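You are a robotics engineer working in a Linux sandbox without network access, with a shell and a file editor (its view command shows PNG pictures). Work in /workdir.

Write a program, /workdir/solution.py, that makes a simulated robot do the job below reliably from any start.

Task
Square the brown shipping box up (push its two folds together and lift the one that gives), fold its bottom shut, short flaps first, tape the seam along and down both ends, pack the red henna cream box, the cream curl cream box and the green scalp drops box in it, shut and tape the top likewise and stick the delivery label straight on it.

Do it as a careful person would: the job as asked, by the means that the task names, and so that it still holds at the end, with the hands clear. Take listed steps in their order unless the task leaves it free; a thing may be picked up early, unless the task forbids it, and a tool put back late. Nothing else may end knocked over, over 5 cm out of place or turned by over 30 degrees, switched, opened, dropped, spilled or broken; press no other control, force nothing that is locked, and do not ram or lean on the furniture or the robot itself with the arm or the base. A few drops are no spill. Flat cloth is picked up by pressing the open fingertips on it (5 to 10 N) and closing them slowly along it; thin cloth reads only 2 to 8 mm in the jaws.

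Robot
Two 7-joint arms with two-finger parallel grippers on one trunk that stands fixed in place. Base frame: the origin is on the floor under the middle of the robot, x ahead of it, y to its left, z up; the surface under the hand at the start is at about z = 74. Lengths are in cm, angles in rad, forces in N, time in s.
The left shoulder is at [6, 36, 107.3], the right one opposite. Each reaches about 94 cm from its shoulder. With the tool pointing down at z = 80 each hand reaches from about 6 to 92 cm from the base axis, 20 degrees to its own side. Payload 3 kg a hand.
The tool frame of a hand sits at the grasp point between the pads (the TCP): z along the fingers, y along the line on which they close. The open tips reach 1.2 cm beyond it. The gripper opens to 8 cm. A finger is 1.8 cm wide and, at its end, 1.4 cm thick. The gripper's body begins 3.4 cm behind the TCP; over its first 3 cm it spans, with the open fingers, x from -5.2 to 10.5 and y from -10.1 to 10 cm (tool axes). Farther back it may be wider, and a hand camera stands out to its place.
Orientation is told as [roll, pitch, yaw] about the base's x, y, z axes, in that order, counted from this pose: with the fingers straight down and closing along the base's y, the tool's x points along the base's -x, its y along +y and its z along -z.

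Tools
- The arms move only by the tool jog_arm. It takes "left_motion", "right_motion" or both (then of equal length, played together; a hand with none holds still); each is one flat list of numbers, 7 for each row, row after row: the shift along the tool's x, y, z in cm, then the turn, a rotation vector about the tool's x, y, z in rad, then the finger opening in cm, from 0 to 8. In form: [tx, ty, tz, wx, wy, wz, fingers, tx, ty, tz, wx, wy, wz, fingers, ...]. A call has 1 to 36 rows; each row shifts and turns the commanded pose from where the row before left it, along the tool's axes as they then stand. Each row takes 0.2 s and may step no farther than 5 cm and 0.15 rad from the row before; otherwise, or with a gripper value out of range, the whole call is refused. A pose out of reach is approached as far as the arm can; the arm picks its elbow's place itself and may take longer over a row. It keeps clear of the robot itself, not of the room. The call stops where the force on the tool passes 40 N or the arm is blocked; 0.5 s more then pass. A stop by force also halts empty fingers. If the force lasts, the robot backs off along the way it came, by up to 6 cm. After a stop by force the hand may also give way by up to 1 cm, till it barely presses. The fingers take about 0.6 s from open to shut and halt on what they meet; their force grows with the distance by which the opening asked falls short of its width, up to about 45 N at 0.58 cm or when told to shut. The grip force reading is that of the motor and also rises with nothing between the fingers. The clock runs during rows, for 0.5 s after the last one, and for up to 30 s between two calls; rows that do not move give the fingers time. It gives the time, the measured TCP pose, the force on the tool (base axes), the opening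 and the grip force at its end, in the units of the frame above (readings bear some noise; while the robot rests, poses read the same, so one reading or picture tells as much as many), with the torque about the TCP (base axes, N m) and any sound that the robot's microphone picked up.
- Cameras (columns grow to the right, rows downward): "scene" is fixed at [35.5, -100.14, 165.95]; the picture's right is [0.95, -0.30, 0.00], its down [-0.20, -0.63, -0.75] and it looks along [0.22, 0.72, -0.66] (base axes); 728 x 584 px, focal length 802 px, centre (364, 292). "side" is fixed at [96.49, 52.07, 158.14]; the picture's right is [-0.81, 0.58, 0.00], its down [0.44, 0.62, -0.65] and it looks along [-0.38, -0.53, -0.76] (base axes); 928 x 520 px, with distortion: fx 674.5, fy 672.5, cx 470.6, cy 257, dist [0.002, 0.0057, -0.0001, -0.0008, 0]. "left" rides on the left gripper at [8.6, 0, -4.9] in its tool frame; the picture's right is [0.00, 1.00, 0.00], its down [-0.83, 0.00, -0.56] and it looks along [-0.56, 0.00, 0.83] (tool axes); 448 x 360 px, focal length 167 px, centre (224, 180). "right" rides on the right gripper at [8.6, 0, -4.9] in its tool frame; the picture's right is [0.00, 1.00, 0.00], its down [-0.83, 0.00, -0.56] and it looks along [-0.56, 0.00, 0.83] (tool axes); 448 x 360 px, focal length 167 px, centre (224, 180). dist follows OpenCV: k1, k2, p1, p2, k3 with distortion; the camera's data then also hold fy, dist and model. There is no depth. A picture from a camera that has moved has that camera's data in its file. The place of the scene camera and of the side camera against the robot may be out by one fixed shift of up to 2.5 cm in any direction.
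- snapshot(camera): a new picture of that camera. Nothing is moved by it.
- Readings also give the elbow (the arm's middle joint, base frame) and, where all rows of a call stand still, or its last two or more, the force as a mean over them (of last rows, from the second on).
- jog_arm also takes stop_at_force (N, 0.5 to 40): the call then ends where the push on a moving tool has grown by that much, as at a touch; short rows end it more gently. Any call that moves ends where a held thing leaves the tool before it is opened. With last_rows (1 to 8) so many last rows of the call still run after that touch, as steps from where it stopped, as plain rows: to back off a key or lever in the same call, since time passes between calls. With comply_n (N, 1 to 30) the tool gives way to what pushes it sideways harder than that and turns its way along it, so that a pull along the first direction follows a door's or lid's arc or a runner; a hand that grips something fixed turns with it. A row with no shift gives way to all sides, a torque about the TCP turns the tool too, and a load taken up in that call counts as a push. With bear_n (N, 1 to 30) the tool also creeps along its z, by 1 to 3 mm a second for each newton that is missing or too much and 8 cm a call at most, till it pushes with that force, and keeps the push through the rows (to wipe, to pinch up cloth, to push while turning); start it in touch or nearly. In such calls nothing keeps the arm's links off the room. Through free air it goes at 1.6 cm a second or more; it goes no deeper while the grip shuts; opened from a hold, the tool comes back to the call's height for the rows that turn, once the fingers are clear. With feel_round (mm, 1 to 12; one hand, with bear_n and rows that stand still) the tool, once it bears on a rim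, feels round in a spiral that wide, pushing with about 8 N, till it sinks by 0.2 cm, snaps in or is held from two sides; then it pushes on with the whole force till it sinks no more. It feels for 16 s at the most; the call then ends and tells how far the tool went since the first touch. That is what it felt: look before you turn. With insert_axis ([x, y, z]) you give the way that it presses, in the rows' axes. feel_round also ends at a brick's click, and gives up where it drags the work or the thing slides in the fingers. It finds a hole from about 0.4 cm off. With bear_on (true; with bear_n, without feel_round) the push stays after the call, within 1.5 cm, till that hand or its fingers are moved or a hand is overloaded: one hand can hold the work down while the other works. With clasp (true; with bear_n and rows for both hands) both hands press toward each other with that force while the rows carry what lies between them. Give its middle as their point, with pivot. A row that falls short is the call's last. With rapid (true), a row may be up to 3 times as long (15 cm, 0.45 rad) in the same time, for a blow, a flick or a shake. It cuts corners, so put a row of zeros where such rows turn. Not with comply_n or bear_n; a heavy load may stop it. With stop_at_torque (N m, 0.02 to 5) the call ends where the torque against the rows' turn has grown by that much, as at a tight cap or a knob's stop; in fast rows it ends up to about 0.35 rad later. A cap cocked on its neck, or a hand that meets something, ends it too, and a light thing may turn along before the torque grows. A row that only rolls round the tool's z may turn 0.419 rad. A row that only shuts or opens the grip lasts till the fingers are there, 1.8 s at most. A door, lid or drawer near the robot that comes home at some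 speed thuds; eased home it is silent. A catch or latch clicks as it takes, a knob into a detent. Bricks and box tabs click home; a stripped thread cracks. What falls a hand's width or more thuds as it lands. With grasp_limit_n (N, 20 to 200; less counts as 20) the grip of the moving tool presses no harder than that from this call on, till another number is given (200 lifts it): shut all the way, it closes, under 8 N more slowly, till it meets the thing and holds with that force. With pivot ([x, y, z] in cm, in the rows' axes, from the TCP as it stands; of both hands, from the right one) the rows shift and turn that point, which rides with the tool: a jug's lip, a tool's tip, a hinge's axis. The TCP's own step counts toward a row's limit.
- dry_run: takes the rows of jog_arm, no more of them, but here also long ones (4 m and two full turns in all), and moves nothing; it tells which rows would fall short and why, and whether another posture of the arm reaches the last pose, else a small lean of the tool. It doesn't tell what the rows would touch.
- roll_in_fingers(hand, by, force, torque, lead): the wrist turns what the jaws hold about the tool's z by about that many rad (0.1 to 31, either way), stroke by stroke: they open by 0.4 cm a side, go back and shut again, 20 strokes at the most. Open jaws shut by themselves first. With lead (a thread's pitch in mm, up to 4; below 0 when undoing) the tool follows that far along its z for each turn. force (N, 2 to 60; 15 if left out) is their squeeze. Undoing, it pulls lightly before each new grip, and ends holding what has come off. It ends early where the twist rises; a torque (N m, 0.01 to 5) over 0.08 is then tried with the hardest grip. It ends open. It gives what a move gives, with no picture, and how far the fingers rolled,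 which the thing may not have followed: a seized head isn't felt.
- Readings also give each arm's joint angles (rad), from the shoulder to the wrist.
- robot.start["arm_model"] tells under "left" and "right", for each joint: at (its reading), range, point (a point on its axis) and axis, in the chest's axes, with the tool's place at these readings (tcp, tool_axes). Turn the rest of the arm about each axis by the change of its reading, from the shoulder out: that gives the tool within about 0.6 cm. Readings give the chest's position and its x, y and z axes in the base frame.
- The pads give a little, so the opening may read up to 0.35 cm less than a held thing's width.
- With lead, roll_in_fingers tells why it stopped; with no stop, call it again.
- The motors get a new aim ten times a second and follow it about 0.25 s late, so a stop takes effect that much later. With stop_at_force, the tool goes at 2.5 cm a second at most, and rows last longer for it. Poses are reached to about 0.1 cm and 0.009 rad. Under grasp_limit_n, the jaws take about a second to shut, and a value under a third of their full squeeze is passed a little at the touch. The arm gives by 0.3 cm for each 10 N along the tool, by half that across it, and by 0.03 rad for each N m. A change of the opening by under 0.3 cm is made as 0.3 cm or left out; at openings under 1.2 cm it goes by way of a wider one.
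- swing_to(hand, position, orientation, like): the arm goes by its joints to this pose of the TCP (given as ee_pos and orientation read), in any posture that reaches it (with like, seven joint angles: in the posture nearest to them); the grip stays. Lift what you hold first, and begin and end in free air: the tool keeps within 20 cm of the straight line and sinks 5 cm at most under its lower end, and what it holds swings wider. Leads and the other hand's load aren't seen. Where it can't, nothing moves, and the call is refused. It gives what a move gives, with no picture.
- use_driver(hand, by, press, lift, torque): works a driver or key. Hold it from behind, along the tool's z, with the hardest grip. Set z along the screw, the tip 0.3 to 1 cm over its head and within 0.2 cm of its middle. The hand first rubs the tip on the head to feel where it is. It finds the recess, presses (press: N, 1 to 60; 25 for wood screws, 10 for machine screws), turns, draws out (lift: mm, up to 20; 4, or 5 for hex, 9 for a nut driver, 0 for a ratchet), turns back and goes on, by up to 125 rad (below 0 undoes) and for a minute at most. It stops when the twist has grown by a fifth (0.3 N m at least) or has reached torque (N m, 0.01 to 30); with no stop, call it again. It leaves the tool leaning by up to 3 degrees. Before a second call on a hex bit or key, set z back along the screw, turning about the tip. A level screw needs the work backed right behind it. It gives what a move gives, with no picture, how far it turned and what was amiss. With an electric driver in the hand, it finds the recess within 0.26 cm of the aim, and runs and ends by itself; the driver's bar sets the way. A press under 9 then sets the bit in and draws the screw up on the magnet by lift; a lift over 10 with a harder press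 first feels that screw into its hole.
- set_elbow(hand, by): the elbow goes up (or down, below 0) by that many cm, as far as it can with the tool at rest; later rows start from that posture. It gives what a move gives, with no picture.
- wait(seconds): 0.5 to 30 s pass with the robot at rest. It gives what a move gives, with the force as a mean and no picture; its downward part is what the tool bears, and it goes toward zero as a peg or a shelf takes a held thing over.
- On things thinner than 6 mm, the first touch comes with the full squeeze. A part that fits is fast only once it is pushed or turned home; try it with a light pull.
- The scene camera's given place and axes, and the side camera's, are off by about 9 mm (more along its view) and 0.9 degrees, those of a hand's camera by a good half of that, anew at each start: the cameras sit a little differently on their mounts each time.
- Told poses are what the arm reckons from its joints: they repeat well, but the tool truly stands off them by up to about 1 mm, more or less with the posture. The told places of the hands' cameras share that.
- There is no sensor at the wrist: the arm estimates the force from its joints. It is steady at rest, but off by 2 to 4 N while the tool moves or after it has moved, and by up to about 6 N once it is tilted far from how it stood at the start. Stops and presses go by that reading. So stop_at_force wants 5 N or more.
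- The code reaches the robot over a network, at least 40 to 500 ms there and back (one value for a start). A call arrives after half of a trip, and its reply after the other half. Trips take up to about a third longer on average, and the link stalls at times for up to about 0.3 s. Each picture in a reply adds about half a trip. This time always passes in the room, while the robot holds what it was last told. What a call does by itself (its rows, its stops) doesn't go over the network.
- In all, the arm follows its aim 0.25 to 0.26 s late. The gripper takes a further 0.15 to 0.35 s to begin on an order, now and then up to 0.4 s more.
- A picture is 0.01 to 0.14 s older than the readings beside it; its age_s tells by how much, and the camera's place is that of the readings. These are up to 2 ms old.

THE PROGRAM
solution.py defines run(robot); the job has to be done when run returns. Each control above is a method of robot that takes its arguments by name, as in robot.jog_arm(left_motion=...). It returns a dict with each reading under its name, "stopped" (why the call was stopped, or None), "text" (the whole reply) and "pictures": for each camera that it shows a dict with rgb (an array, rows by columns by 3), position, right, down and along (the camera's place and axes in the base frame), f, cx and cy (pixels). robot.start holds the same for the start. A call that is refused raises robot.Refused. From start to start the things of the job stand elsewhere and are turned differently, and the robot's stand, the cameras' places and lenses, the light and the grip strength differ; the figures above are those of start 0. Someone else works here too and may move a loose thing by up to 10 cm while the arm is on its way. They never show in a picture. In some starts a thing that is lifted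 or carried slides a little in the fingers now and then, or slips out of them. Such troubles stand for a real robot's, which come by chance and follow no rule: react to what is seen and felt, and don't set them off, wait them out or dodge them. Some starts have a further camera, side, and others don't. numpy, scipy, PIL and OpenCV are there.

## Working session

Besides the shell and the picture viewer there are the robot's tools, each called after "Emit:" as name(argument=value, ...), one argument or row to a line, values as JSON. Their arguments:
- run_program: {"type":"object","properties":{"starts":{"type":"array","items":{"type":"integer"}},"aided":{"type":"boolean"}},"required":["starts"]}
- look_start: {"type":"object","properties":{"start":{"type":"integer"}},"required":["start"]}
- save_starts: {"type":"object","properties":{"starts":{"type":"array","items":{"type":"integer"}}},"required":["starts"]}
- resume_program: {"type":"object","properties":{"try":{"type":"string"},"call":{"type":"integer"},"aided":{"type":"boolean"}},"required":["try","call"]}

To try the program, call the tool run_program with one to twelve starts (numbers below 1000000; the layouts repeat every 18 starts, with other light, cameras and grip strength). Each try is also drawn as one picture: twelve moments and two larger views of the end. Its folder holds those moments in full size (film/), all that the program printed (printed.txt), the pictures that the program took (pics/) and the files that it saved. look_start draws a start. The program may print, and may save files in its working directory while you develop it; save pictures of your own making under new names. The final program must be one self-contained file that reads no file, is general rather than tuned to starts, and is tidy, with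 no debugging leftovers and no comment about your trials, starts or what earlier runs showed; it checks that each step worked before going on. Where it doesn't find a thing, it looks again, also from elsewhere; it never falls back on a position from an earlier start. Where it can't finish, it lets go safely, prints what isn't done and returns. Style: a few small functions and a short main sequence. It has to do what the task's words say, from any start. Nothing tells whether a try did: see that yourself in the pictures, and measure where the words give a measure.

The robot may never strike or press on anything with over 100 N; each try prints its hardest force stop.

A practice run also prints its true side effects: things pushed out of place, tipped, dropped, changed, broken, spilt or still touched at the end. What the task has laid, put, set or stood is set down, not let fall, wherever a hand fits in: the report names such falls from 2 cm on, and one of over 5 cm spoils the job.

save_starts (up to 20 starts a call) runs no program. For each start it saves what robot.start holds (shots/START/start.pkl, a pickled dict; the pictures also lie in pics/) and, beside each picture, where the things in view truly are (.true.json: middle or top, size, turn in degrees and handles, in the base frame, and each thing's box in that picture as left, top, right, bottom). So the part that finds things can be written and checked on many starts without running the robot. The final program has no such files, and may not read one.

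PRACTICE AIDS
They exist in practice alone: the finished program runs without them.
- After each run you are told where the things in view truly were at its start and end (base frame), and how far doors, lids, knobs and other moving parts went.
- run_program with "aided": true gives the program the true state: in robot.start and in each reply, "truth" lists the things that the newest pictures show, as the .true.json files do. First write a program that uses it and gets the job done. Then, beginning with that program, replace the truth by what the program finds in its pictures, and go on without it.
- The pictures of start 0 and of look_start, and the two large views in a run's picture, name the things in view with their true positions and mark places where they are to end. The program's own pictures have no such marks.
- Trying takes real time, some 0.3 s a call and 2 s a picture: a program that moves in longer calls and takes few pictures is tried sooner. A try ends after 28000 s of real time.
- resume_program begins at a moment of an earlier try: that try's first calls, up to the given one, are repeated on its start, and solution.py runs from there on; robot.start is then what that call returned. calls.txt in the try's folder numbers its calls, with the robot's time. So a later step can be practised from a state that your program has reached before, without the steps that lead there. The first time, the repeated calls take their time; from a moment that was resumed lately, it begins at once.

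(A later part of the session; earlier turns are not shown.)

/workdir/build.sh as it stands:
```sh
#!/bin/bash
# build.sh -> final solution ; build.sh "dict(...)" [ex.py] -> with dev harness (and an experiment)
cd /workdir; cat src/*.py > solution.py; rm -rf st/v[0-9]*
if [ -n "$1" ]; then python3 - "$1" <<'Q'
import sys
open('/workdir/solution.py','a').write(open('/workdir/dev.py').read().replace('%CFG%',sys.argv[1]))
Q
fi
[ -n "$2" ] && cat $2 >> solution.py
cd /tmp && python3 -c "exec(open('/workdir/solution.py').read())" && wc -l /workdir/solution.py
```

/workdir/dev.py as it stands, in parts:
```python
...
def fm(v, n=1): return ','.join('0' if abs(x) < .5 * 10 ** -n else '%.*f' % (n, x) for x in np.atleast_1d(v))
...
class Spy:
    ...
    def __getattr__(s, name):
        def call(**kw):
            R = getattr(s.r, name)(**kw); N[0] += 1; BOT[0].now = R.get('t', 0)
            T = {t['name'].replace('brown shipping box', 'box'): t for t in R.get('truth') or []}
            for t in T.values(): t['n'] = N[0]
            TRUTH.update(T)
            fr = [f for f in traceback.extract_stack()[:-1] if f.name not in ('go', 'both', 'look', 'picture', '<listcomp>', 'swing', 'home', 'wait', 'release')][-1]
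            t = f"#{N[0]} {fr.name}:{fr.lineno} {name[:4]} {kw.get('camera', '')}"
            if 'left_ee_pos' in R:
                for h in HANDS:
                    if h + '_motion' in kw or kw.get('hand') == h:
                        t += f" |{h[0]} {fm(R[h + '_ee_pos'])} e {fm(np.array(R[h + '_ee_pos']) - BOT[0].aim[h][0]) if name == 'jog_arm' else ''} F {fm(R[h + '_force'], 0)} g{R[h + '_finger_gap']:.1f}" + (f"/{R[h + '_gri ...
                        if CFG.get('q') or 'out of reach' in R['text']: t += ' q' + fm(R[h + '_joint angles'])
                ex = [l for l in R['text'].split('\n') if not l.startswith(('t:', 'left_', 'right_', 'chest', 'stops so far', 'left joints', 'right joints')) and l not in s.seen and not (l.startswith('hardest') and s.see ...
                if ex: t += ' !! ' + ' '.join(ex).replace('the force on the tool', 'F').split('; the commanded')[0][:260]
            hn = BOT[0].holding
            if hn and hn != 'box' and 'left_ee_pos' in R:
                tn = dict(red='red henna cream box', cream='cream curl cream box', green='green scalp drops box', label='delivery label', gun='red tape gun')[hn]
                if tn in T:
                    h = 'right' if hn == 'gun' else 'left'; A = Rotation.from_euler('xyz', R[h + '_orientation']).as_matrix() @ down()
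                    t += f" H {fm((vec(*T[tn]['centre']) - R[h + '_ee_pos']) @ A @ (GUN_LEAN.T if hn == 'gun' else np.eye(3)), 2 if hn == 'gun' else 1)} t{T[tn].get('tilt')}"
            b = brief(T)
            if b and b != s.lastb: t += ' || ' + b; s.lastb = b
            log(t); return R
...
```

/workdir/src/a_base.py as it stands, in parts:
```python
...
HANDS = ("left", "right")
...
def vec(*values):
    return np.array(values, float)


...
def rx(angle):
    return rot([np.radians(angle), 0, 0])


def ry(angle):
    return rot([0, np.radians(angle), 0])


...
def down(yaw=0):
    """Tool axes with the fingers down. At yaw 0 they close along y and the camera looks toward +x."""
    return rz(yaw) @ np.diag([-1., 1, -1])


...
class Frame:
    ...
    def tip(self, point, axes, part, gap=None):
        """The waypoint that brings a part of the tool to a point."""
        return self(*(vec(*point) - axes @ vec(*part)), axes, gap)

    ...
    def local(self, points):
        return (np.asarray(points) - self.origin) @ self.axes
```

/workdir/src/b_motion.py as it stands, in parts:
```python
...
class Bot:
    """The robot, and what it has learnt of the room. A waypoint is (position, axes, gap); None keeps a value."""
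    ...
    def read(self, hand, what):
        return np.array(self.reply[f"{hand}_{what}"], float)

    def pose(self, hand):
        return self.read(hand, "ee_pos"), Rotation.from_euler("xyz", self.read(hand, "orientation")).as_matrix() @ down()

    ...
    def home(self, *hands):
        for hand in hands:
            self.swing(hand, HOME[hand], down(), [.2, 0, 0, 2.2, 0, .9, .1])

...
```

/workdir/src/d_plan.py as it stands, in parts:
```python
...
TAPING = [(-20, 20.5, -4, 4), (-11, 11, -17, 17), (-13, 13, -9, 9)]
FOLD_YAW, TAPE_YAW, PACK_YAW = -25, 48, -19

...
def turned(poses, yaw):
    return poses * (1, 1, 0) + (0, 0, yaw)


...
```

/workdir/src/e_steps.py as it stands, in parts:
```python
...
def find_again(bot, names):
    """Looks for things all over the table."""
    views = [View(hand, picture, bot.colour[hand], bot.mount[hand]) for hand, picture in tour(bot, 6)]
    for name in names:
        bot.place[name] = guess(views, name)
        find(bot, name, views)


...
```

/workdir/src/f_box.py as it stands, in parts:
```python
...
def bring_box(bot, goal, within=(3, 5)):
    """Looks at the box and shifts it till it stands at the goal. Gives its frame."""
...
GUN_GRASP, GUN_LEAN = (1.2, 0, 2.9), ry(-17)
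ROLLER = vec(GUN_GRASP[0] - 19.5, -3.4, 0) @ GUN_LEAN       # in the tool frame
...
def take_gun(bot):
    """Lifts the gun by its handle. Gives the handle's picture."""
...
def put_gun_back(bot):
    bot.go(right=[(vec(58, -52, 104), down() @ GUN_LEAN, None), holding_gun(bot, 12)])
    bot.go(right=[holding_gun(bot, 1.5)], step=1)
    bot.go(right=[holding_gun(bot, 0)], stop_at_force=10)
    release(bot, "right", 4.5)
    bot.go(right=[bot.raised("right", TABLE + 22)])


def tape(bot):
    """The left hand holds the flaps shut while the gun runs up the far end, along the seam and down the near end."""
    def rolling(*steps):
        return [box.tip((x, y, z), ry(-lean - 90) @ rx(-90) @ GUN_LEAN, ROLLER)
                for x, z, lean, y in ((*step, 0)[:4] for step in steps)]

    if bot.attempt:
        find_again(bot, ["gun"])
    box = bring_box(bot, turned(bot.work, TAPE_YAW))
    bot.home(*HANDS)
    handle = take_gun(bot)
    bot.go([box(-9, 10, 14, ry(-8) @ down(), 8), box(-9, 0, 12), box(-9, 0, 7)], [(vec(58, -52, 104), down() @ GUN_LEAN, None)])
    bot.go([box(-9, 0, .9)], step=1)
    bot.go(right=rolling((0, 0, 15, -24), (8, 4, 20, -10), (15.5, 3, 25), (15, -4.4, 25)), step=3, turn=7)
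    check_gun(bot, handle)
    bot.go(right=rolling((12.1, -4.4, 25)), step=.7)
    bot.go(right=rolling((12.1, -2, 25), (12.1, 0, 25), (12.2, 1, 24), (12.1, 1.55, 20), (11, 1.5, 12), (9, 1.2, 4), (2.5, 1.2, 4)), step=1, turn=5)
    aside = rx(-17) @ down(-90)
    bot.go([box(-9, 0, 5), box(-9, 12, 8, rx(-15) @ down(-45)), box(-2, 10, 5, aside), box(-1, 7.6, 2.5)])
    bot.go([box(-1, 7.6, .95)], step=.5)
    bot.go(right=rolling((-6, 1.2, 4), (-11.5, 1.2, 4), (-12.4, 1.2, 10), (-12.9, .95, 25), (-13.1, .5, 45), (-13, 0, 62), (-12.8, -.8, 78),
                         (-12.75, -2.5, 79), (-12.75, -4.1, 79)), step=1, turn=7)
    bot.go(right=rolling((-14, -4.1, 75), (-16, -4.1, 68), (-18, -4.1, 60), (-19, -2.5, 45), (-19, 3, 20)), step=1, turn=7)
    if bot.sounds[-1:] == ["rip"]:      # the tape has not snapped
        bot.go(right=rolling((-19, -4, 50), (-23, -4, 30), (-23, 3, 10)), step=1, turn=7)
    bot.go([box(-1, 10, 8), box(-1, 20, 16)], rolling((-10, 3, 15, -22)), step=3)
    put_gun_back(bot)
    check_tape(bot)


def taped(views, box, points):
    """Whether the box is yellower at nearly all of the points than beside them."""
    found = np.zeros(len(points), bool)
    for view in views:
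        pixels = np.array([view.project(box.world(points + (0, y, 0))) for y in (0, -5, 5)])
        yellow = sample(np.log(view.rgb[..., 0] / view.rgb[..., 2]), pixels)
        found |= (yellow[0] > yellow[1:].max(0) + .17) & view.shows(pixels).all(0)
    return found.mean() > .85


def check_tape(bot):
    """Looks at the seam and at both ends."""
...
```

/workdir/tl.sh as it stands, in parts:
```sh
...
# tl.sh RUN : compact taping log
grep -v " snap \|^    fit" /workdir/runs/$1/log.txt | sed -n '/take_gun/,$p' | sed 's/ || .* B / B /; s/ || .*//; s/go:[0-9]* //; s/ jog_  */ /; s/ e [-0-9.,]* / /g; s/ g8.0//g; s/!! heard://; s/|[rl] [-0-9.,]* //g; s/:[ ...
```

View /workdir/runs/068_start13/film.png

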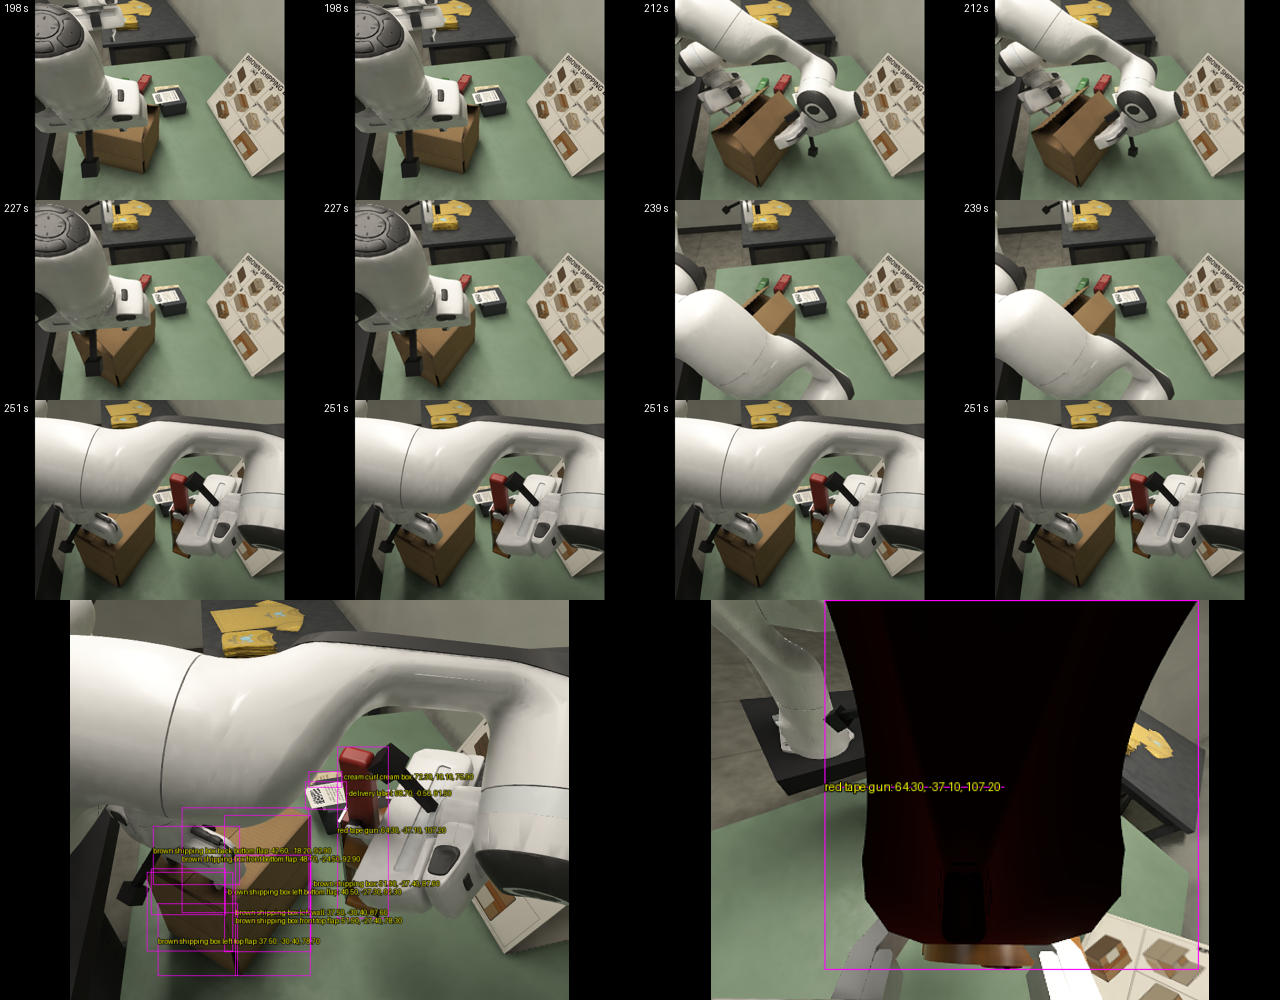

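```bash
cd /workdir; sed -i 's/FOLD_YAW, TAPE_YAW, PACK_YAW = -25, 48, -19/FOLD_YAW, TAPE_YAW, PACK_YAW = -25, 30, -19/' src/d_plan.py; ./build.sh "dict(last=5, once=1, src='063')" ex.py
```

```text
1361 /workdir/solution.py
```

Emit:
resume_program(
  try="063_start13",
  call=110,
  aided=true,
)

```text
start 13: the program ran to its end; ended at 340 s after 108 calls; force stops 0; side effects: none; picture: runs/069_start13/film.png
truly, at the start (base frame, cm): brown shipping box middle [59.2, -21.8, 74.2], turned -1.0 degrees; red henna cream box middle [48.0, 1.5, 75.8], turned 91.0 degrees; brown shipping box inside top [59.1, -26.3, 82.8], turned -1.0 degrees; cream curl cream box middle [72.3, 10.1, 75.9], turned -93.0 degrees; green scalp drops box middle [49.9, 19.4, 75.8], turned -23.0 degrees; delivery label middle [68.7, -0.5, 81.5], turned -88.0 degrees; brown shipping box left wall middle [55.7, -21.8, 74.9], turned to 2.0 degrees (shut 90.0, open 0.0); brown shipping box left bottom flap middle [55.6, -30.8, 74.9], turned to 0.0 degrees (shut 90.0, open 0.0); brown shipping box front bottom flap middle [59.1, -31.2, 74.2], turned to 0.0 degrees (shut 90.0, open 0.0); brown shipping box left top flap middle [55.8, -12.8, 74.9], turned to 0.0 degrees (shut 90.0, open 0.0); brown shipping box front top flap middle [59.3, -12.5, 74.2], turned to 0.0 degrees (shut 90.0, open 0.0); brown shipping box back wall middle [76.2, -22.0, 75.2], turned to 178.0 degrees (shut 90.0, open 0.0); brown shipping box back bottom flap middle [76.1, -31.4, 75.2], turned to 0.0 degrees (shut 90.0, open 0.0); brown shipping box back top flap middle [76.3, -12.7, 75.2], turned to 0.0 degrees (shut 90.0, open 0.0); label feeder middle [71.3, -0.4, 77.7], turned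 -88.0 degrees; brown shipping box right bottom flap middle [79.6, -31.1, 74.5], turned to -0.0 degrees (shut 90.0, open 0.0)
truly, at the end (base frame, cm): brown shipping box middle [50.0, -28.2, 87.6], turned 30.0 degrees; red henna cream box middle [60.9, 18.9, 75.8], turned -30.0 degrees; brown shipping box inside top [45.7, -20.7, 92.1], turned 30.0 degrees; cream curl cream box middle [72.3, 10.1, 75.9], turned -93.0 degrees; green scalp drops box middle [49.9, 19.4, 75.8], turned -23.0 degrees; delivery label middle [68.7, -0.5, 81.5], turned -88.0 degrees; brown shipping box right bottom flap middle [52.7, -16.4, 91.8], turned to 97.2 degrees (shut 90.0, open 0.0); brown shipping box right wall middle [56.5, -14.4, 87.6], turned to 87.7 degrees (shut 90.0, open 0.0); brown shipping box back bottom flap middle [44.1, -16.5, 92.7], turned to 90.4 degrees (shut 90.0, open 0.0); brown shipping box front bottom flap middle [47.8, -24.4, 92.7], turned to 90.4 degrees (shut 90.0, open 0.0); brown shipping box back wall middle [41.9, -12.8, 87.6], turned to 92.3 degrees (shut 90.0, open 0.0); brown shipping box left bottom flap middle [39.2, -24.5, 91.9], turned to 95.9 degrees (shut 90.0, open 0.0); brown shipping box right top flap middle [56.5, -14.4, 78.7], turned to -0.0 degrees (shut 90.0, open 0.0); brown shipping box left wall middle [35.4, -26.5, 87.6], turned to 87.7 degrees (shut 90.0, open 0.0); brown shipping box back top flap middle [42.0, -12.9, 78.3], turned to 1.8 degrees (shut 90.0, open 0.0); brown shipping box front top flap middle [50.0, -28.2, 78.3], turned to 0.2 degrees (shut 90.0, open 0.0)
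truly, parts that move: brown shipping box left wall turns from 90 (shut) to 0 (open) degrees: 2 at the start, 2 to 87.7 on the way, 87.7 at the end; brown shipping box left bottom flap turns from 90 (shut) to 0 (open) degrees: 0 at the start, 0 to 99.4 on the way, 95.9 at the end; brown shipping box front bottom flap turns from 90 (shut) to 0 (open) degrees: 0 at the start, 0 to 90.4 on the way, 90.4 at the end; brown shipping box left top flap turns from 90 (shut) to 0 (open) degrees: 0 at the start, 0 to 0 on the way, 0 at the end; brown shipping box front top flap turns from 90 (shut) to 0 (open) degrees: 0 at the start, 0 to 1 on the way, 0.2 at the end; brown shipping box back wall turns from 90 (shut) to 0 (open) degrees: 178 at the start, 92.3 to 178 on the way, 92.3 at the end; brown shipping box back bottom flap turns from 90 (shut) to 0 (open) degrees: 0 at the start, 0 to 90.5 on the way, 90.4 at the end; brown shipping box back top flap turns from 90 (shut) to 0 (open) degrees: 0 at the start, 0 to 1.8 on the way, 1.8 at the end
done 218 339.4
```

```bash
cd /workdir; grep "^R\|^XX" runs/069_start13/log.txt | cut -c3-
```

```text
9.00,2.30,10.00 F 0.3,0.3,-0.2 Ty 0.03 H -4.51,1.74,-0.12 tw 21.1 g2.19 rol 9.11,0.02,2.37 B 0,0
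9.00,2.22,10.00 F 0.6,0.5,-0.8 Ty 0.01 H -4.49,1.76,-0.07 tw 21.4 g2.19 rol 9.09,-0.02,2.25 B 0,0
9.00,2.14,10.00 F 1.1,0.5,-1.1 Ty 0.08 H -4.51,1.78,-0.10 tw 21.5 g2.19 rol 9.07,0.01,2.17 B 0,0
9.00,2.06,10.00 F 0.8,0.5,-1.3 Ty 0.09 H -4.55,1.78,-0.10 tw 21.4 g2.19 rol 9.14,-0.04,2.10 B 0,0
9.00,1.98,10.00 F 0.7,0.5,-1.3 Ty 0.08 H -4.49,1.80,-0.13 tw 21.9 g2.19 rol 9.14,-0.01,2.04 B 0,0
9.00,1.90,10.00 F 0,0.9,-1.9 Ty 0.09 H -4.51,1.74,-0.13 tw 21.1 g2.19 rol 9.06,-0.05,1.97 B 0,0
9.00,1.82,10.00 F 0.1,0.8,-2.0 Ty 0.06 H -4.54,1.75,-0.06 tw 21.1 g2.19 rol 9.09,-0.03,1.90 B 0,0
9.00,1.74,10.00 F -0.1,0.7,-1.5 Ty 0.07 H -4.56,1.75,-0.04 tw 21.0 g2.19 rol 9.11,-0.07,1.82 B 0,0
9.00,1.66,10.00 F -0.1,0.6,-0.6 Ty 0.08 H -4.52,1.76,-0.06 tw 21.3 g2.19 rol 9.09,-0.04,1.78 B 0,0
9.00,1.58,10.00 F -0.1,0.7,4.6 Ty 0.14 H -4.48,1.73,-0.08 tw 21.1 g2.19 rol 9.14,-0.03,1.74 B 0,0 rip
9.00,1.50,10.00 F 0.1,0.8,4.6 Ty 0.11 H -4.48,1.73,-0.08 tw 21.1 g2.19 rol 9.14,-0.03,1.74 B 0,0
8.50,1.50,10.00 F 1.1,0.2,5.7 Ty -0.06 H -4.47,1.75,-0.09 tw 21.4 g2.19 rol 8.72,-0.10,1.73 B 0,0
8.00,1.50,10.00 F 1.1,-0.4,5.4 Ty -0.07 H -4.48,1.72,-0.09 tw 20.9 g2.19 rol 8.20,-0.13,1.74 B 0,0
7.00,1.50,10.00 F 2.1,-0.1,5.1 Ty -0.10 H -4.49,1.82,-0.09 tw 22.1 g2.19 rol 7.18,-0.10,1.73 B 0,0 rip
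6.00,1.50,10.00 F 2.2,-0.1,5.6 Ty -0.09 H -4.48,1.79,-0.11 tw 21.7 g2.19 rol 6.20,-0.07,1.73 B 0,0
5.00,1.50,10.00 F 1.4,0.9,6.8 Ty -0.11 H -4.48,1.78,-0.05 tw 21.6 g2.19 rol 5.24,-0.02,1.73 B 0,0 rip
4.00,1.50,10.00 F 1.3,-0.1,7.6 Ty -0.01 H -4.49,1.79,-0.14 tw 21.7 g2.19 rol 4.22,-0.05,1.74 B 0,0
3.00,1.50,10.00 F 2.5,-0.5,6.8 Ty -0.06 H -4.48,1.76,-0.11 tw 21.4 g2.19 rol 3.21,-0.07,1.74 B 0,0 rip
2.00,1.50,10.00 F 2.2,0.7,5.2 Ty -0.06 H -4.47,1.71,-0.12 tw 21.0 g2.19 rol 2.25,-0.08,1.73 B 0,0
2.00,1.50,10.00 F 2.2,0.8,5.2 Ty -0.07 H -4.47,1.71,-0.12 tw 21.0 g2.19 rol 2.25,-0.08,1.73 B 0,0
3.00,1.50,10.00 F 0.4,0,6.4 Ty 0.36 H -4.56,1.78,-0.08 tw 21.3 g2.19 rol 2.91,-0.10,1.74 B 0,0
4.00,1.50,10.00 F -0.1,0.9,7.6 Ty 0.37 H -4.55,1.74,-0.07 tw 20.9 g2.19 rol 3.89,-0.08,1.74 B 0,0 rip
5.00,1.50,10.00 F -0.6,0.8,8.5 Ty 0.34 H -4.53,1.74,-0.05 tw 21.0 g2.19 rol 4.92,-0.07,1.72 B 0,0
6.00,1.50,10.00 F 0.7,0.5,7.8 Ty 0.33 H -4.55,1.76,-0.15 tw 21.2 g2.19 rol 5.89,-0.05,1.73 B 0,0 rip
7.00,1.50,10.00 F 1.3,0.9,7.1 Ty 0.41 H -4.55,1.76,-0.06 tw 21.2 g2.19 rol 6.83,-0.11,1.73 B 0,0
7.00,4.00,10.00 F 2.2,-0.3,-0.9 Ty 0.22 H -4.49,1.72,-0.07 tw 20.9 g2.19 rol 7.11,-0.03,3.97 B 0,0
7.00,8.00,10.00 F 1.1,-0.7,-1.2 Ty 0.23 H -4.53,1.69,-0.08 tw 20.4 g2.19 rol 7.00,-0.04,8.01 B 0,0
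16.00,4.00,0 F 0.5,1.1,-0.6 Ty 0.06 H -4.51,1.72,-0.10 tw 20.9 g2.19 rol 16.15,-0.01,4.04 B 0,0
15.00,-4.40,0 F 1.6,-1.2,-0.6 Ty 0.10 H -4.56,1.72,-0.12 tw 20.7 g2.19 rol 15.11,0.01,-4.40 B 0,0 snap
13.80,-4.40,0 F 1.6,-1.2,-0.9 Ty 0.11 H -4.56,1.77,-0.16 tw 21.2 g2.19 rol 13.90,0.02,-4.40 B 0,0
13.50,-4.40,0 F 2.0,-1.2,-0.9 Ty 0.16 H -4.50,1.75,-0.09 tw 21.2 g2.19 rol 13.61,0.01,-4.36 B 0,0
13.20,-4.40,0 F 4.1,-0.5,-1.3 Ty -0.29 H -4.50,1.80,-0.11 tw 21.8 g2.19 rol 13.45,-0.03,-4.38 B 0,0
12.90,-4.40,0 F 5.3,-0.2,-1.0 Ty -0.57 H -4.51,1.82,-0.15 tw 21.9 g2.21 rol 13.28,-0.05,-4.40 B -0.1,0
12.60,-4.40,0 F 5.1,0.1,-1.4 Ty -0.61 H -4.52,1.83,-0.17 tw 22.1 g2.21 rol 13.06,-0.01,-4.41 B -0.1,0
12.30,-4.40,0 F 4.9,-0.3,-0.5 Ty -0.65 H -4.56,1.96,-0.10 tw 23.3 g2.24 rol 12.76,0.01,-4.37 B -0.1,0
12.00,-4.40,0 F 5.3,-0.4,-0.8 Ty -0.57 H -4.44,1.99,-0.15 tw 24.2 g2.27 rol 12.47,-0.01,-4.39 B -0.1,0
11.70,-4.40,0 F 5.2,-0.1,-0.6 Ty -0.63 H -4.44,2.08,-0.14 tw 25.1 g2.30 rol 12.16,0,-4.39 B -0.1,0
11.40,-4.40,0 F 5.7,0,0.1 Ty -0.63 H -4.41,2.07,-0.09 tw 25.1 g2.35 rol 11.88,0,-4.43 B -0.1,0
11.40,-4.40,0 F 5.7,0,-0.1 Ty -0.62 H -4.40,2.07,-0.11 tw 25.2 g2.35 rol 11.86,0.03,-4.43 B -0.1,0
11.40,-3.90,0 F 5.6,-0.4,-0.8 Ty -0.55 H -4.47,2.15,-0.12 tw 25.7 g2.35 rol 11.83,-0.03,-3.95 B -0.1,0
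11.40,-3.40,0 F 6.3,-0.2,-0.2 Ty -0.47 H -4.43,2.17,-0.14 tw 26.1 g2.35 rol 11.82,-0.01,-3.39 B -0.1,0
11.40,-2.40,0 F 5.9,0.8,-0.5 Ty -0.45 H -4.46,2.16,-0.12 tw 25.9 g2.35 rol 11.80,-0.05,-2.46 B -0.1,0
11.40,-1.40,0 F 5.5,0.4,0.1 Ty -0.46 H -4.45,2.11,-0.09 tw 25.4 g2.35 rol 11.77,-0.05,-1.47 B -0.1,0
11.40,-0.40,0 F 5.1,0.5,0.1 Ty -0.51 H -4.45,2.13,-0.17 tw 25.5 g2.35 rol 11.77,-0.11,-0.46 B -0.1,0 rip
12.00,-0.40,0 F 2.8,-0.5,-0.7 Ty -0.22 H -4.54,2.10,-0.11 tw 24.8 g2.32 rol 12.18,-0.08,-0.43 B -0.1,0
12.60,-0.40,0 F 1.9,-0.4,-0.6 Ty -0.27 H -4.63,1.89,-0.12 tw 22.2 g2.27 rol 12.75,-0.03,-0.33 B -0.1,0
13.20,-0.40,0 F 1.9,-0.6,-1.0 Ty -0.24 H -4.68,1.81,-0.13 tw 21.1 g2.21 rol 13.33,-0.10,-0.37 B 0,0
13.80,-0.40,0 F 2.1,0.4,-0.6 Ty 0.08 H -4.70,1.76,-0.14 tw 20.5 g2.19 rol 13.89,-0.02,-0.35 B 0,0
15.00,-0.40,0 F 2.1,-1.1,-1.0 Ty 0.11 H -4.70,1.71,-0.11 tw 20.0 g2.19 rol 15.12,0.01,-0.36 B 0,0
19.00,-0.40,0 F 1.5,0.6,-0.2 Ty 0.07 H -4.71,1.78,-0.18 tw 20.7 g2.19 rol 19.12,-0.04,-0.35 B 0,0
16.00,5.00,10.00 F 0.5,0.6,-1.7 Ty 0.15 H -4.71,1.73,-0.19 tw 20.1 g2.19 rol 16.06,-0.01,4.98 B 0,0
```

```bash
cd /workdir
python3 - <<'E'
s=open('src/f_box.py').read()
a=s.index("def tape(bot):"); b=s.index("def taped(")
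s=s[:a]+'''def run_gun(bot, box, handle):
    """The left hand holds the flaps shut while the gun runs up the far end, along the seam and down the near end."""
    def rolling(*steps):
        return [box.tip((x, y, z), ry(-lean - 90) @ rx(-90) @ GUN_LEAN, roller) for x, z, lean, y in ((*step, 0)[:4] for step in steps)]

    roller = ROLLER
    bot.go([box(-9, 10, 14, ry(-8) @ down(), 8), box(-9, 0, 12), box(-9, 0, 7)], [(vec(58, -52, 104), down() @ GUN_LEAN, None)])
    bot.go([box(-9, 0, .9)], step=1)
    bot.go(right=rolling((0, 0, 15, -24), (8, 4, 20, -10), (15.5, 3, 18), (14.5, -4.4, 8)), step=3, turn=7)
    check_gun(bot, handle)
    # A weak grip presses the roller hard enough only while the gun keeps giving way in it.
    give = np.interp(bot.read("right", "grip_force"), (24, 36), (2.4, 0))
    bot.go(right=rolling((12.3, -4.4, 8), (12.1 - give, -.3, 8)), step=1.4)
    bot.go(right=rolling((13.4, 0, 8), (13.3, 1.6, 6), (12.5, 2.5, 4), (11.3, 2.5, 4), (11.3, 1.2, 4)), step=.8)
    position, axes = bot.pose("right")
    roller = ROLLER - vec(box.local(position + axes @ ROLLER)[2] - 1.5, 0, 0) @ GUN_LEAN      # as felt on the top
    bot.go(right=rolling((11, 1.12, 4), (2.5, 1.12, 4)), step=1)
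    bot.go([box(-9, 0, 5), box(-9, 12, 8, rx(-15) @ down(-45)), box(-2, 10, 5, rx(-17) @ down(-90)), box(-1, 7.6, 2.5)])
    bot.go([box(-1, 7.6, .95)], step=.5)
    bot.go(right=rolling((-6, 1.12, 4), (-11.9, 1.12, 4), (-12.8, 1.4, 10), (-13.7, .7, 45), (-13.7, -.5, 77)), step=1, turn=7)
    bot.go(right=rolling((-12.95, -.7, 77), (-12.8, -4.1, 77)), step=.8)
    bot.go(right=rolling((-14, -4.1, 73), (-16, -4.1, 55), (-18.5, -4.1, 25), (-19, -4.1, 10), (-19, 3, 10)), step=1, turn=7)
    bot.go([box(-1, 10, 8), box(-1, 20, 16)], rolling((-10, 3, 15, -22)), step=3)


def tape(bot):
    if bot.attempt:
        find_again(bot, ["gun"])
    box = bring_box(bot, turned(bot.work, TAPE_YAW))
    bot.home(*HANDS)
    run_gun(bot, box, take_gun(bot))
    put_gun_back(bot)
    check_tape(bot)


'''+s[b:]
open('src/f_box.py','w').write(s)
s=open('dev.py').read()
s=s.replace("""t += ' q' + fm(R[h + '_joint angles'])""","""t += ' q' + fm(R[h + '_joint angles']) + ' E' + fm(R[h + '_elbow'], 0)
                        if h == 'right' and BOT[0].holding == 'gun': t += ' T%.2f' % (vec(*R['right_ft_torque']) @ Rotation.from_euler('xyz', R['right_orientation']).as_matrix() @ down() @ GUN_LEAN.T)[2]""")
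open('dev.py','w').write(s)
E
cat > ex.py <<'E'
def check_gun(bot, handle): pass
_go = Bot.go
def go(bot, left=(), right=(), **k):
    if bot.holding == 'gun' and len(right) > 2 and not left:
        for w in right: _go(bot, (), [w], **k)
        return False
    return _go(bot, left, right, **k)
Bot.go = go
def ex5(bot):
    bot.work = vec(55, -19, 4); tape(bot)
EX[5] = ex5
E
./build.sh "dict(last=5, once=1, src='063', q=1)" ex.py; sed -i 's/s\/|\[rl\] \[-0-9.,\]\* \/\/g;/s\/|[rl] [-0-9.,]* \/\/g; s\/ q[-0-9.,]*\/\/g;/' tl.sh; cat tl.sh
```

```text
1347 /workdir/solution.py
#!/bin/bash
# tl.sh RUN : compact taping log
grep -v " snap \|^    fit" /workdir/runs/$1/log.txt | sed -n '/take_gun/,$p' | sed 's/ || .* B / B /; s/ || .*//; s/go:[0-9]* //; s/ jog_  */ /; s/ e [-0-9.,]* / /g; s/ g8.0//g; s/!! heard://; s/|[rl] [-0-9.,]* //g; s/ q[-0-9.,]*//g; s/:[0-9]* / /' | cut -c1-${2:-130}
```

Emit:
resume_program(
  try="063_start13",
  call=110,
  aided=true,
)

```text
start 13: the program ran to its end; ended at 319 s after 65 calls; force stops 0; side effects: none; picture: runs/070_start13/film.png
truly, at the start (base frame, cm): brown shipping box middle [59.2, -21.8, 74.2], turned -1.0 degrees; red henna cream box middle [48.0, 1.5, 75.8], turned 91.0 degrees; brown shipping box inside top [59.1, -26.3, 82.8], turned -1.0 degrees; cream curl cream box middle [72.3, 10.1, 75.9], turned -93.0 degrees; green scalp drops box middle [49.9, 19.4, 75.8], turned -23.0 degrees; delivery label middle [68.7, -0.5, 81.5], turned -88.0 degrees; brown shipping box left wall middle [55.7, -21.8, 74.9], turned to 2.0 degrees (shut 90.0, open 0.0); brown shipping box left bottom flap middle [55.6, -30.8, 74.9], turned to 0.0 degrees (shut 90.0, open 0.0); brown shipping box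 front bottom flap middle [59.1, -31.2, 74.2], turned to 0.0 degrees (shut 90.0, open 0.0); brown shipping box left top flap middle [55.8, -12.8, 74.9], turned to 0.0 degrees (shut 90.0, open 0.0); brown shipping box front top flap middle [59.3, -12.5, 74.2], turned to 0.0 degrees (shut 90.0, open 0.0); brown shipping box back wall middle [76.2, -22.0, 75.2], turned to 178.0 degrees (shut 90.0, open 0.0); brown shipping box back bottom flap middle [76.1, -31.4, 75.2], turned to 0.0 degrees (shut 90.0, open 0.0); brown shipping box back top flap middle [76.3, -12.7, 75.2], turned to 0.0 degrees (shut 90.0, open 0.0); label feeder middle [71.3, -0.4, 77.7], turned -88.0 degrees; brown shipping box right bottom flap middle [79.6, -31.1, 74.5], turned to -0.0 degrees (shut 90.0, open 0.0)
truly, at the end (base frame, cm): brown shipping box middle [58.7, -26.6, 87.6], turned 30.0 degrees; red henna cream box middle [60.9, 18.9, 75.8], turned -30.0 degrees; brown shipping box inside top [54.3, -19.1, 92.1], turned 30.0 degrees; cream curl cream box middle [72.3, 10.1, 75.9], turned -93.0 degrees; green scalp drops box middle [49.9, 19.4, 75.8], turned -23.0 degrees; delivery label middle [67.7, 1.5, 81.5], turned -101.0 degrees; brown shipping box back bottom flap middle [52.7, -15.0, 92.7], turned to 90.4 degrees (shut 90.0, open 0.0); brown shipping box back wall middle [50.5, -11.2, 87.6], turned to 92.3 degrees (shut 90.0, open 0.0); brown shipping box front bottom flap middle [56.5, -22.9, 92.7], turned to 90.3 degrees (shut 90.0, open 0.0); brown shipping box left bottom flap middle [47.9, -23.0, 91.9], turned to 95.7 degrees (shut 90.0, open 0.0); brown shipping box right bottom flap middle [61.4, -14.8, 91.8], turned to 96.5 degrees (shut 90.0, open 0.0); brown shipping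 box right wall middle [65.1, -12.8, 87.6], turned to 87.7 degrees (shut 90.0, open 0.0); brown shipping box left wall middle [44.1, -25.0, 87.6], turned to 87.7 degrees (shut 90.0, open 0.0); brown shipping box back top flap middle [50.6, -11.3, 78.3], turned to 1.0 degrees (shut 90.0, open 0.0); brown shipping box front top flap middle [58.6, -26.5, 78.3], turned to 1.2 degrees (shut 90.0, open 0.0); brown shipping box right top flap middle [65.1, -12.8, 78.7], turned to 0.1 degrees (shut 90.0, open 0.0)
truly, parts that move: brown shipping box left wall turns from 90 (shut) to 0 (open) degrees: 2 at the start, 2 to 87.7 on the way, 87.7 at the end; brown shipping box left bottom flap turns from 90 (shut) to 0 (open) degrees: 0 at the start, 0 to 99.4 on the way, 95.7 at the end; brown shipping box front bottom flap turns from 90 (shut) to 0 (open) degrees: 0 at the start, 0 to 90.3 on the way, 90.3 at the end; brown shipping box left top flap turns from 90 (shut) to 0 (open) degrees: 0 at the start, 0 to 0 on the way, 0 at the end; brown shipping box front top flap turns from 90 (shut) to 0 (open) degrees: 0 at the start, 0 to 1.2 on the way, 1.2 at the end; brown shipping box back wall turns from 90 (shut) to 0 (open) degrees: 178 at the start, 92.3 to 178 on the way, 92.3 at the end; brown shipping box back bottom flap turns from 90 (shut) to 0 (open) degrees: 0 at the start, 0 to 90.5 on the way, 90.4 at the end; brown shipping box back top flap turns from 90 (shut) to 0 (open) degrees: 0 at the start, 0 to 1.5 on the way, 1 at the end
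done 175 318.9
```

```bash
cd /workdir; grep "^    box\|reach\|leant" runs/070_start13/log.txt | cut -c1-200; ./tl.sh 070_start13
```

```text
    box 92.65 46.5,-20.1,-27.3,2.7,90.0,89.2,47.8,62.5 q0.75 err 0,-0.2,-0.3,0.3
    box 92.65 54.6,-19.0,29.4,2.2,90.0,89.2,47.0,45.7 q0.90 err 0,0,-0.6,-0.1
    box 92.65 54.6,-18.8,29.6,2.5,90.1,88.8,87.5,90.5 q0.90 err 0,0.1,-0.4,0.5
#130 take_gun F 1,2,-1 g4.5 E30,-47,126
#131 take_gun F 0,1,0 g4.5 E32,-47,124 B 58.6,-26.7,87.6 y30 t90
#132 take_gun F -0,2,1 g2.2/22 E32,-47,124
#134 take_gun F 1,2,-5 g2.2/22 E27,-45,130 T0.05 H -4.64,1.70,-0.03 t2 B 58.6,-26.7,87.6 y30 t90
#135 run_gun F -1,0,0 E23,18,128 F 1,2,-4 g2.2/22 E11,-38,140 T-0.06 H -4.68,1.73,-0.03 t1 B 58.6,-26.7,87.6 y30 t90
#136 run_gun F 2,0,13 g7.9 E24,17,127 H -4.69,1.72,-0.02 t1 B 58.6,-26.7,87.6 y30 t90
#137 run_gun F 2,1,0 g2.2/22 E30,-46,127 T0.25 H -4.68,1.73,0.03 t91 B 58.6,-26.7,87.6 y30 t90
#138 run_gun F 1,2,-1 g2.2/22 E27,-40,132 T0.26 H -4.68,1.69,0.01 t91
#139 run_gun F 1,0,-2 g2.2/22 E28,-36,131 T0.29 H -4.65,1.71,0 t91
#140 run_gun F 2,0,-3 g2.2/22 E32,-35,127 T0.14 H -4.69,1.76,-0.04 t91
#141 run_gun F 5,4,-1 g2.5/22 E28,-36,132 T-0.63  rip H -4.48,2.40,-0.08 t89 B 58.5,-26.8,87.8 y30 t90
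#142 run_gun F 0,-1,-1 g2.2/22 E30,-36,129 T0.05 H -4.91,1.75,-0.19 t89 B 58.6,-26.7,87.6 y30 t90
#143 run_gun F 0,-1,-1 g2.2/22 E31,-36,129 T0.05 H -4.96,1.70,-0.20 t89
#144 run_gun F 0,0,-3 g2.2/22 E31,-35,129 T0.14 H -4.93,1.79,-0.18 t89
#145 run_gun F 0,-0,-1 g2.2/22 E30,-36,130 T0.10 H -4.95,1.77,-0.17 t89
#146 run_gun F 1,-1,22 g2.2/22 E30,-36,130 T0.27  rip H -4.96,1.74,-0.22 t89 B 58.6,-26.7,87.6 y30 t90
#147 run_gun F 2,2,11 g2.2/22 E23,-37,135 T0.15  rip, rip H -4.96,1.76,-0.16 t89
#148 run_gun F -1,0,1 E24,28,133 H -4.97,1.76,-0.19 t89
#149 run_gun F -2,0,12 E25,27,133 H -4.95,1.79,-0.22 t89 B 58.7,-26.8,87.6 y30 t90
#150 run_gun F 4,1,10 g2.2/22 E17,-37,138 T0.07  rip, rip H -4.94,1.77,-0.15 t89
#151 run_gun F 5,2,10 g2.2/22 E13,-37,139 T0.12  rip H -4.94,1.70,-0.20 t89
#152 run_gun F 1,0,-1 g2.2/22 E10,-37,140 T0.16 H -4.98,1.74,-0.17 t89
#153 run_gun F 1,2,-2 g2.3/22 E2,-37,140 T0.31 H -5.08,1.54,-0.30 t90
#154 run_gun F 2,2,-2 g2.3/22 E8,-40,140 T0.41 H -5.12,1.43,-0.30 t90 B 58.7,-26.8,87.6 y30 t90
#155 run_gun F -3,-2,-1 g2.4/23 E13,-41,139 T0.80  rip H -5.15,1.35,-0.36 t91 B 58.8,-26.7,87.6 y30 t90
#156 run_gun F 0,0,-1 g2.4/22 E11,-40,139 T0.40 H -5.19,1.37,-0.27 t90
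#157 run_gun F 1,0,-1 g2.4/22 E5,-38,140 T0.30 H -5.12,1.34,-0.27 t90
#158 run_gun F 1,-1,-2 g2.2/22 E5,-37,140 T0.17 H -5.09,1.63,-0.27 t90
#159 run_gun F 2,0,-2 g2.2/22 E8,-37,140 T0.17 H -5.10,1.74,-0.19 t89 B 58.8,-26.7,87.6 y30 t90
#161 run_gun F -1,-2,1 E4,30,139 F 1,2,-2 g2.2/22 E24,-44,134 T0.12 H -5.05,1.74,-0.26 t89 B 58.7,-26.6,87.6 y30 t90
#162 put_gun_back F 0,1,-3 g2.2/22 E27,-44,131 T-0.11 H -5.13,1.71,0.24 t5
#163 put_gun_back F -1,2,-4 g2.2/22 E31,-47,125 T-0.14 H -5.13,1.70,0.24 t4
#164 put_gun_back F 0,2,-1 g2.2/22 E32,-47,124 T-0.08 H -5.10,1.73,0.06 t1
#165 put_gun_back F 2,2,1 g4.5 E32,-47,124
#166 put_gun_back F 0,3,0 g4.5 E24,-43,133
#167 watch F -2,-1,-0 E4,30,139 F -1,2,0 g4.5 E21,-42,136
#168 watch F -3,0,0 E9,31,139 F 0,1,1 E5,-37,140
    box 92.65 54.6,-18.8,29.6,2.5,90.1,88.8,87.5,90.5 err 0,0.1,-0.4,0.5
#171 check_tape F -1,0,-1 E23,18,129 F -1,3,1 E4,-34,140
#173 check_tape F -1,-1,1 E8,29,139 F 2,3,1 E29,-34,130
#175 check_tape F 0,4,1 E27,-37,133
    taped True True True rip rip rip rip rip rip rip rip snap
```

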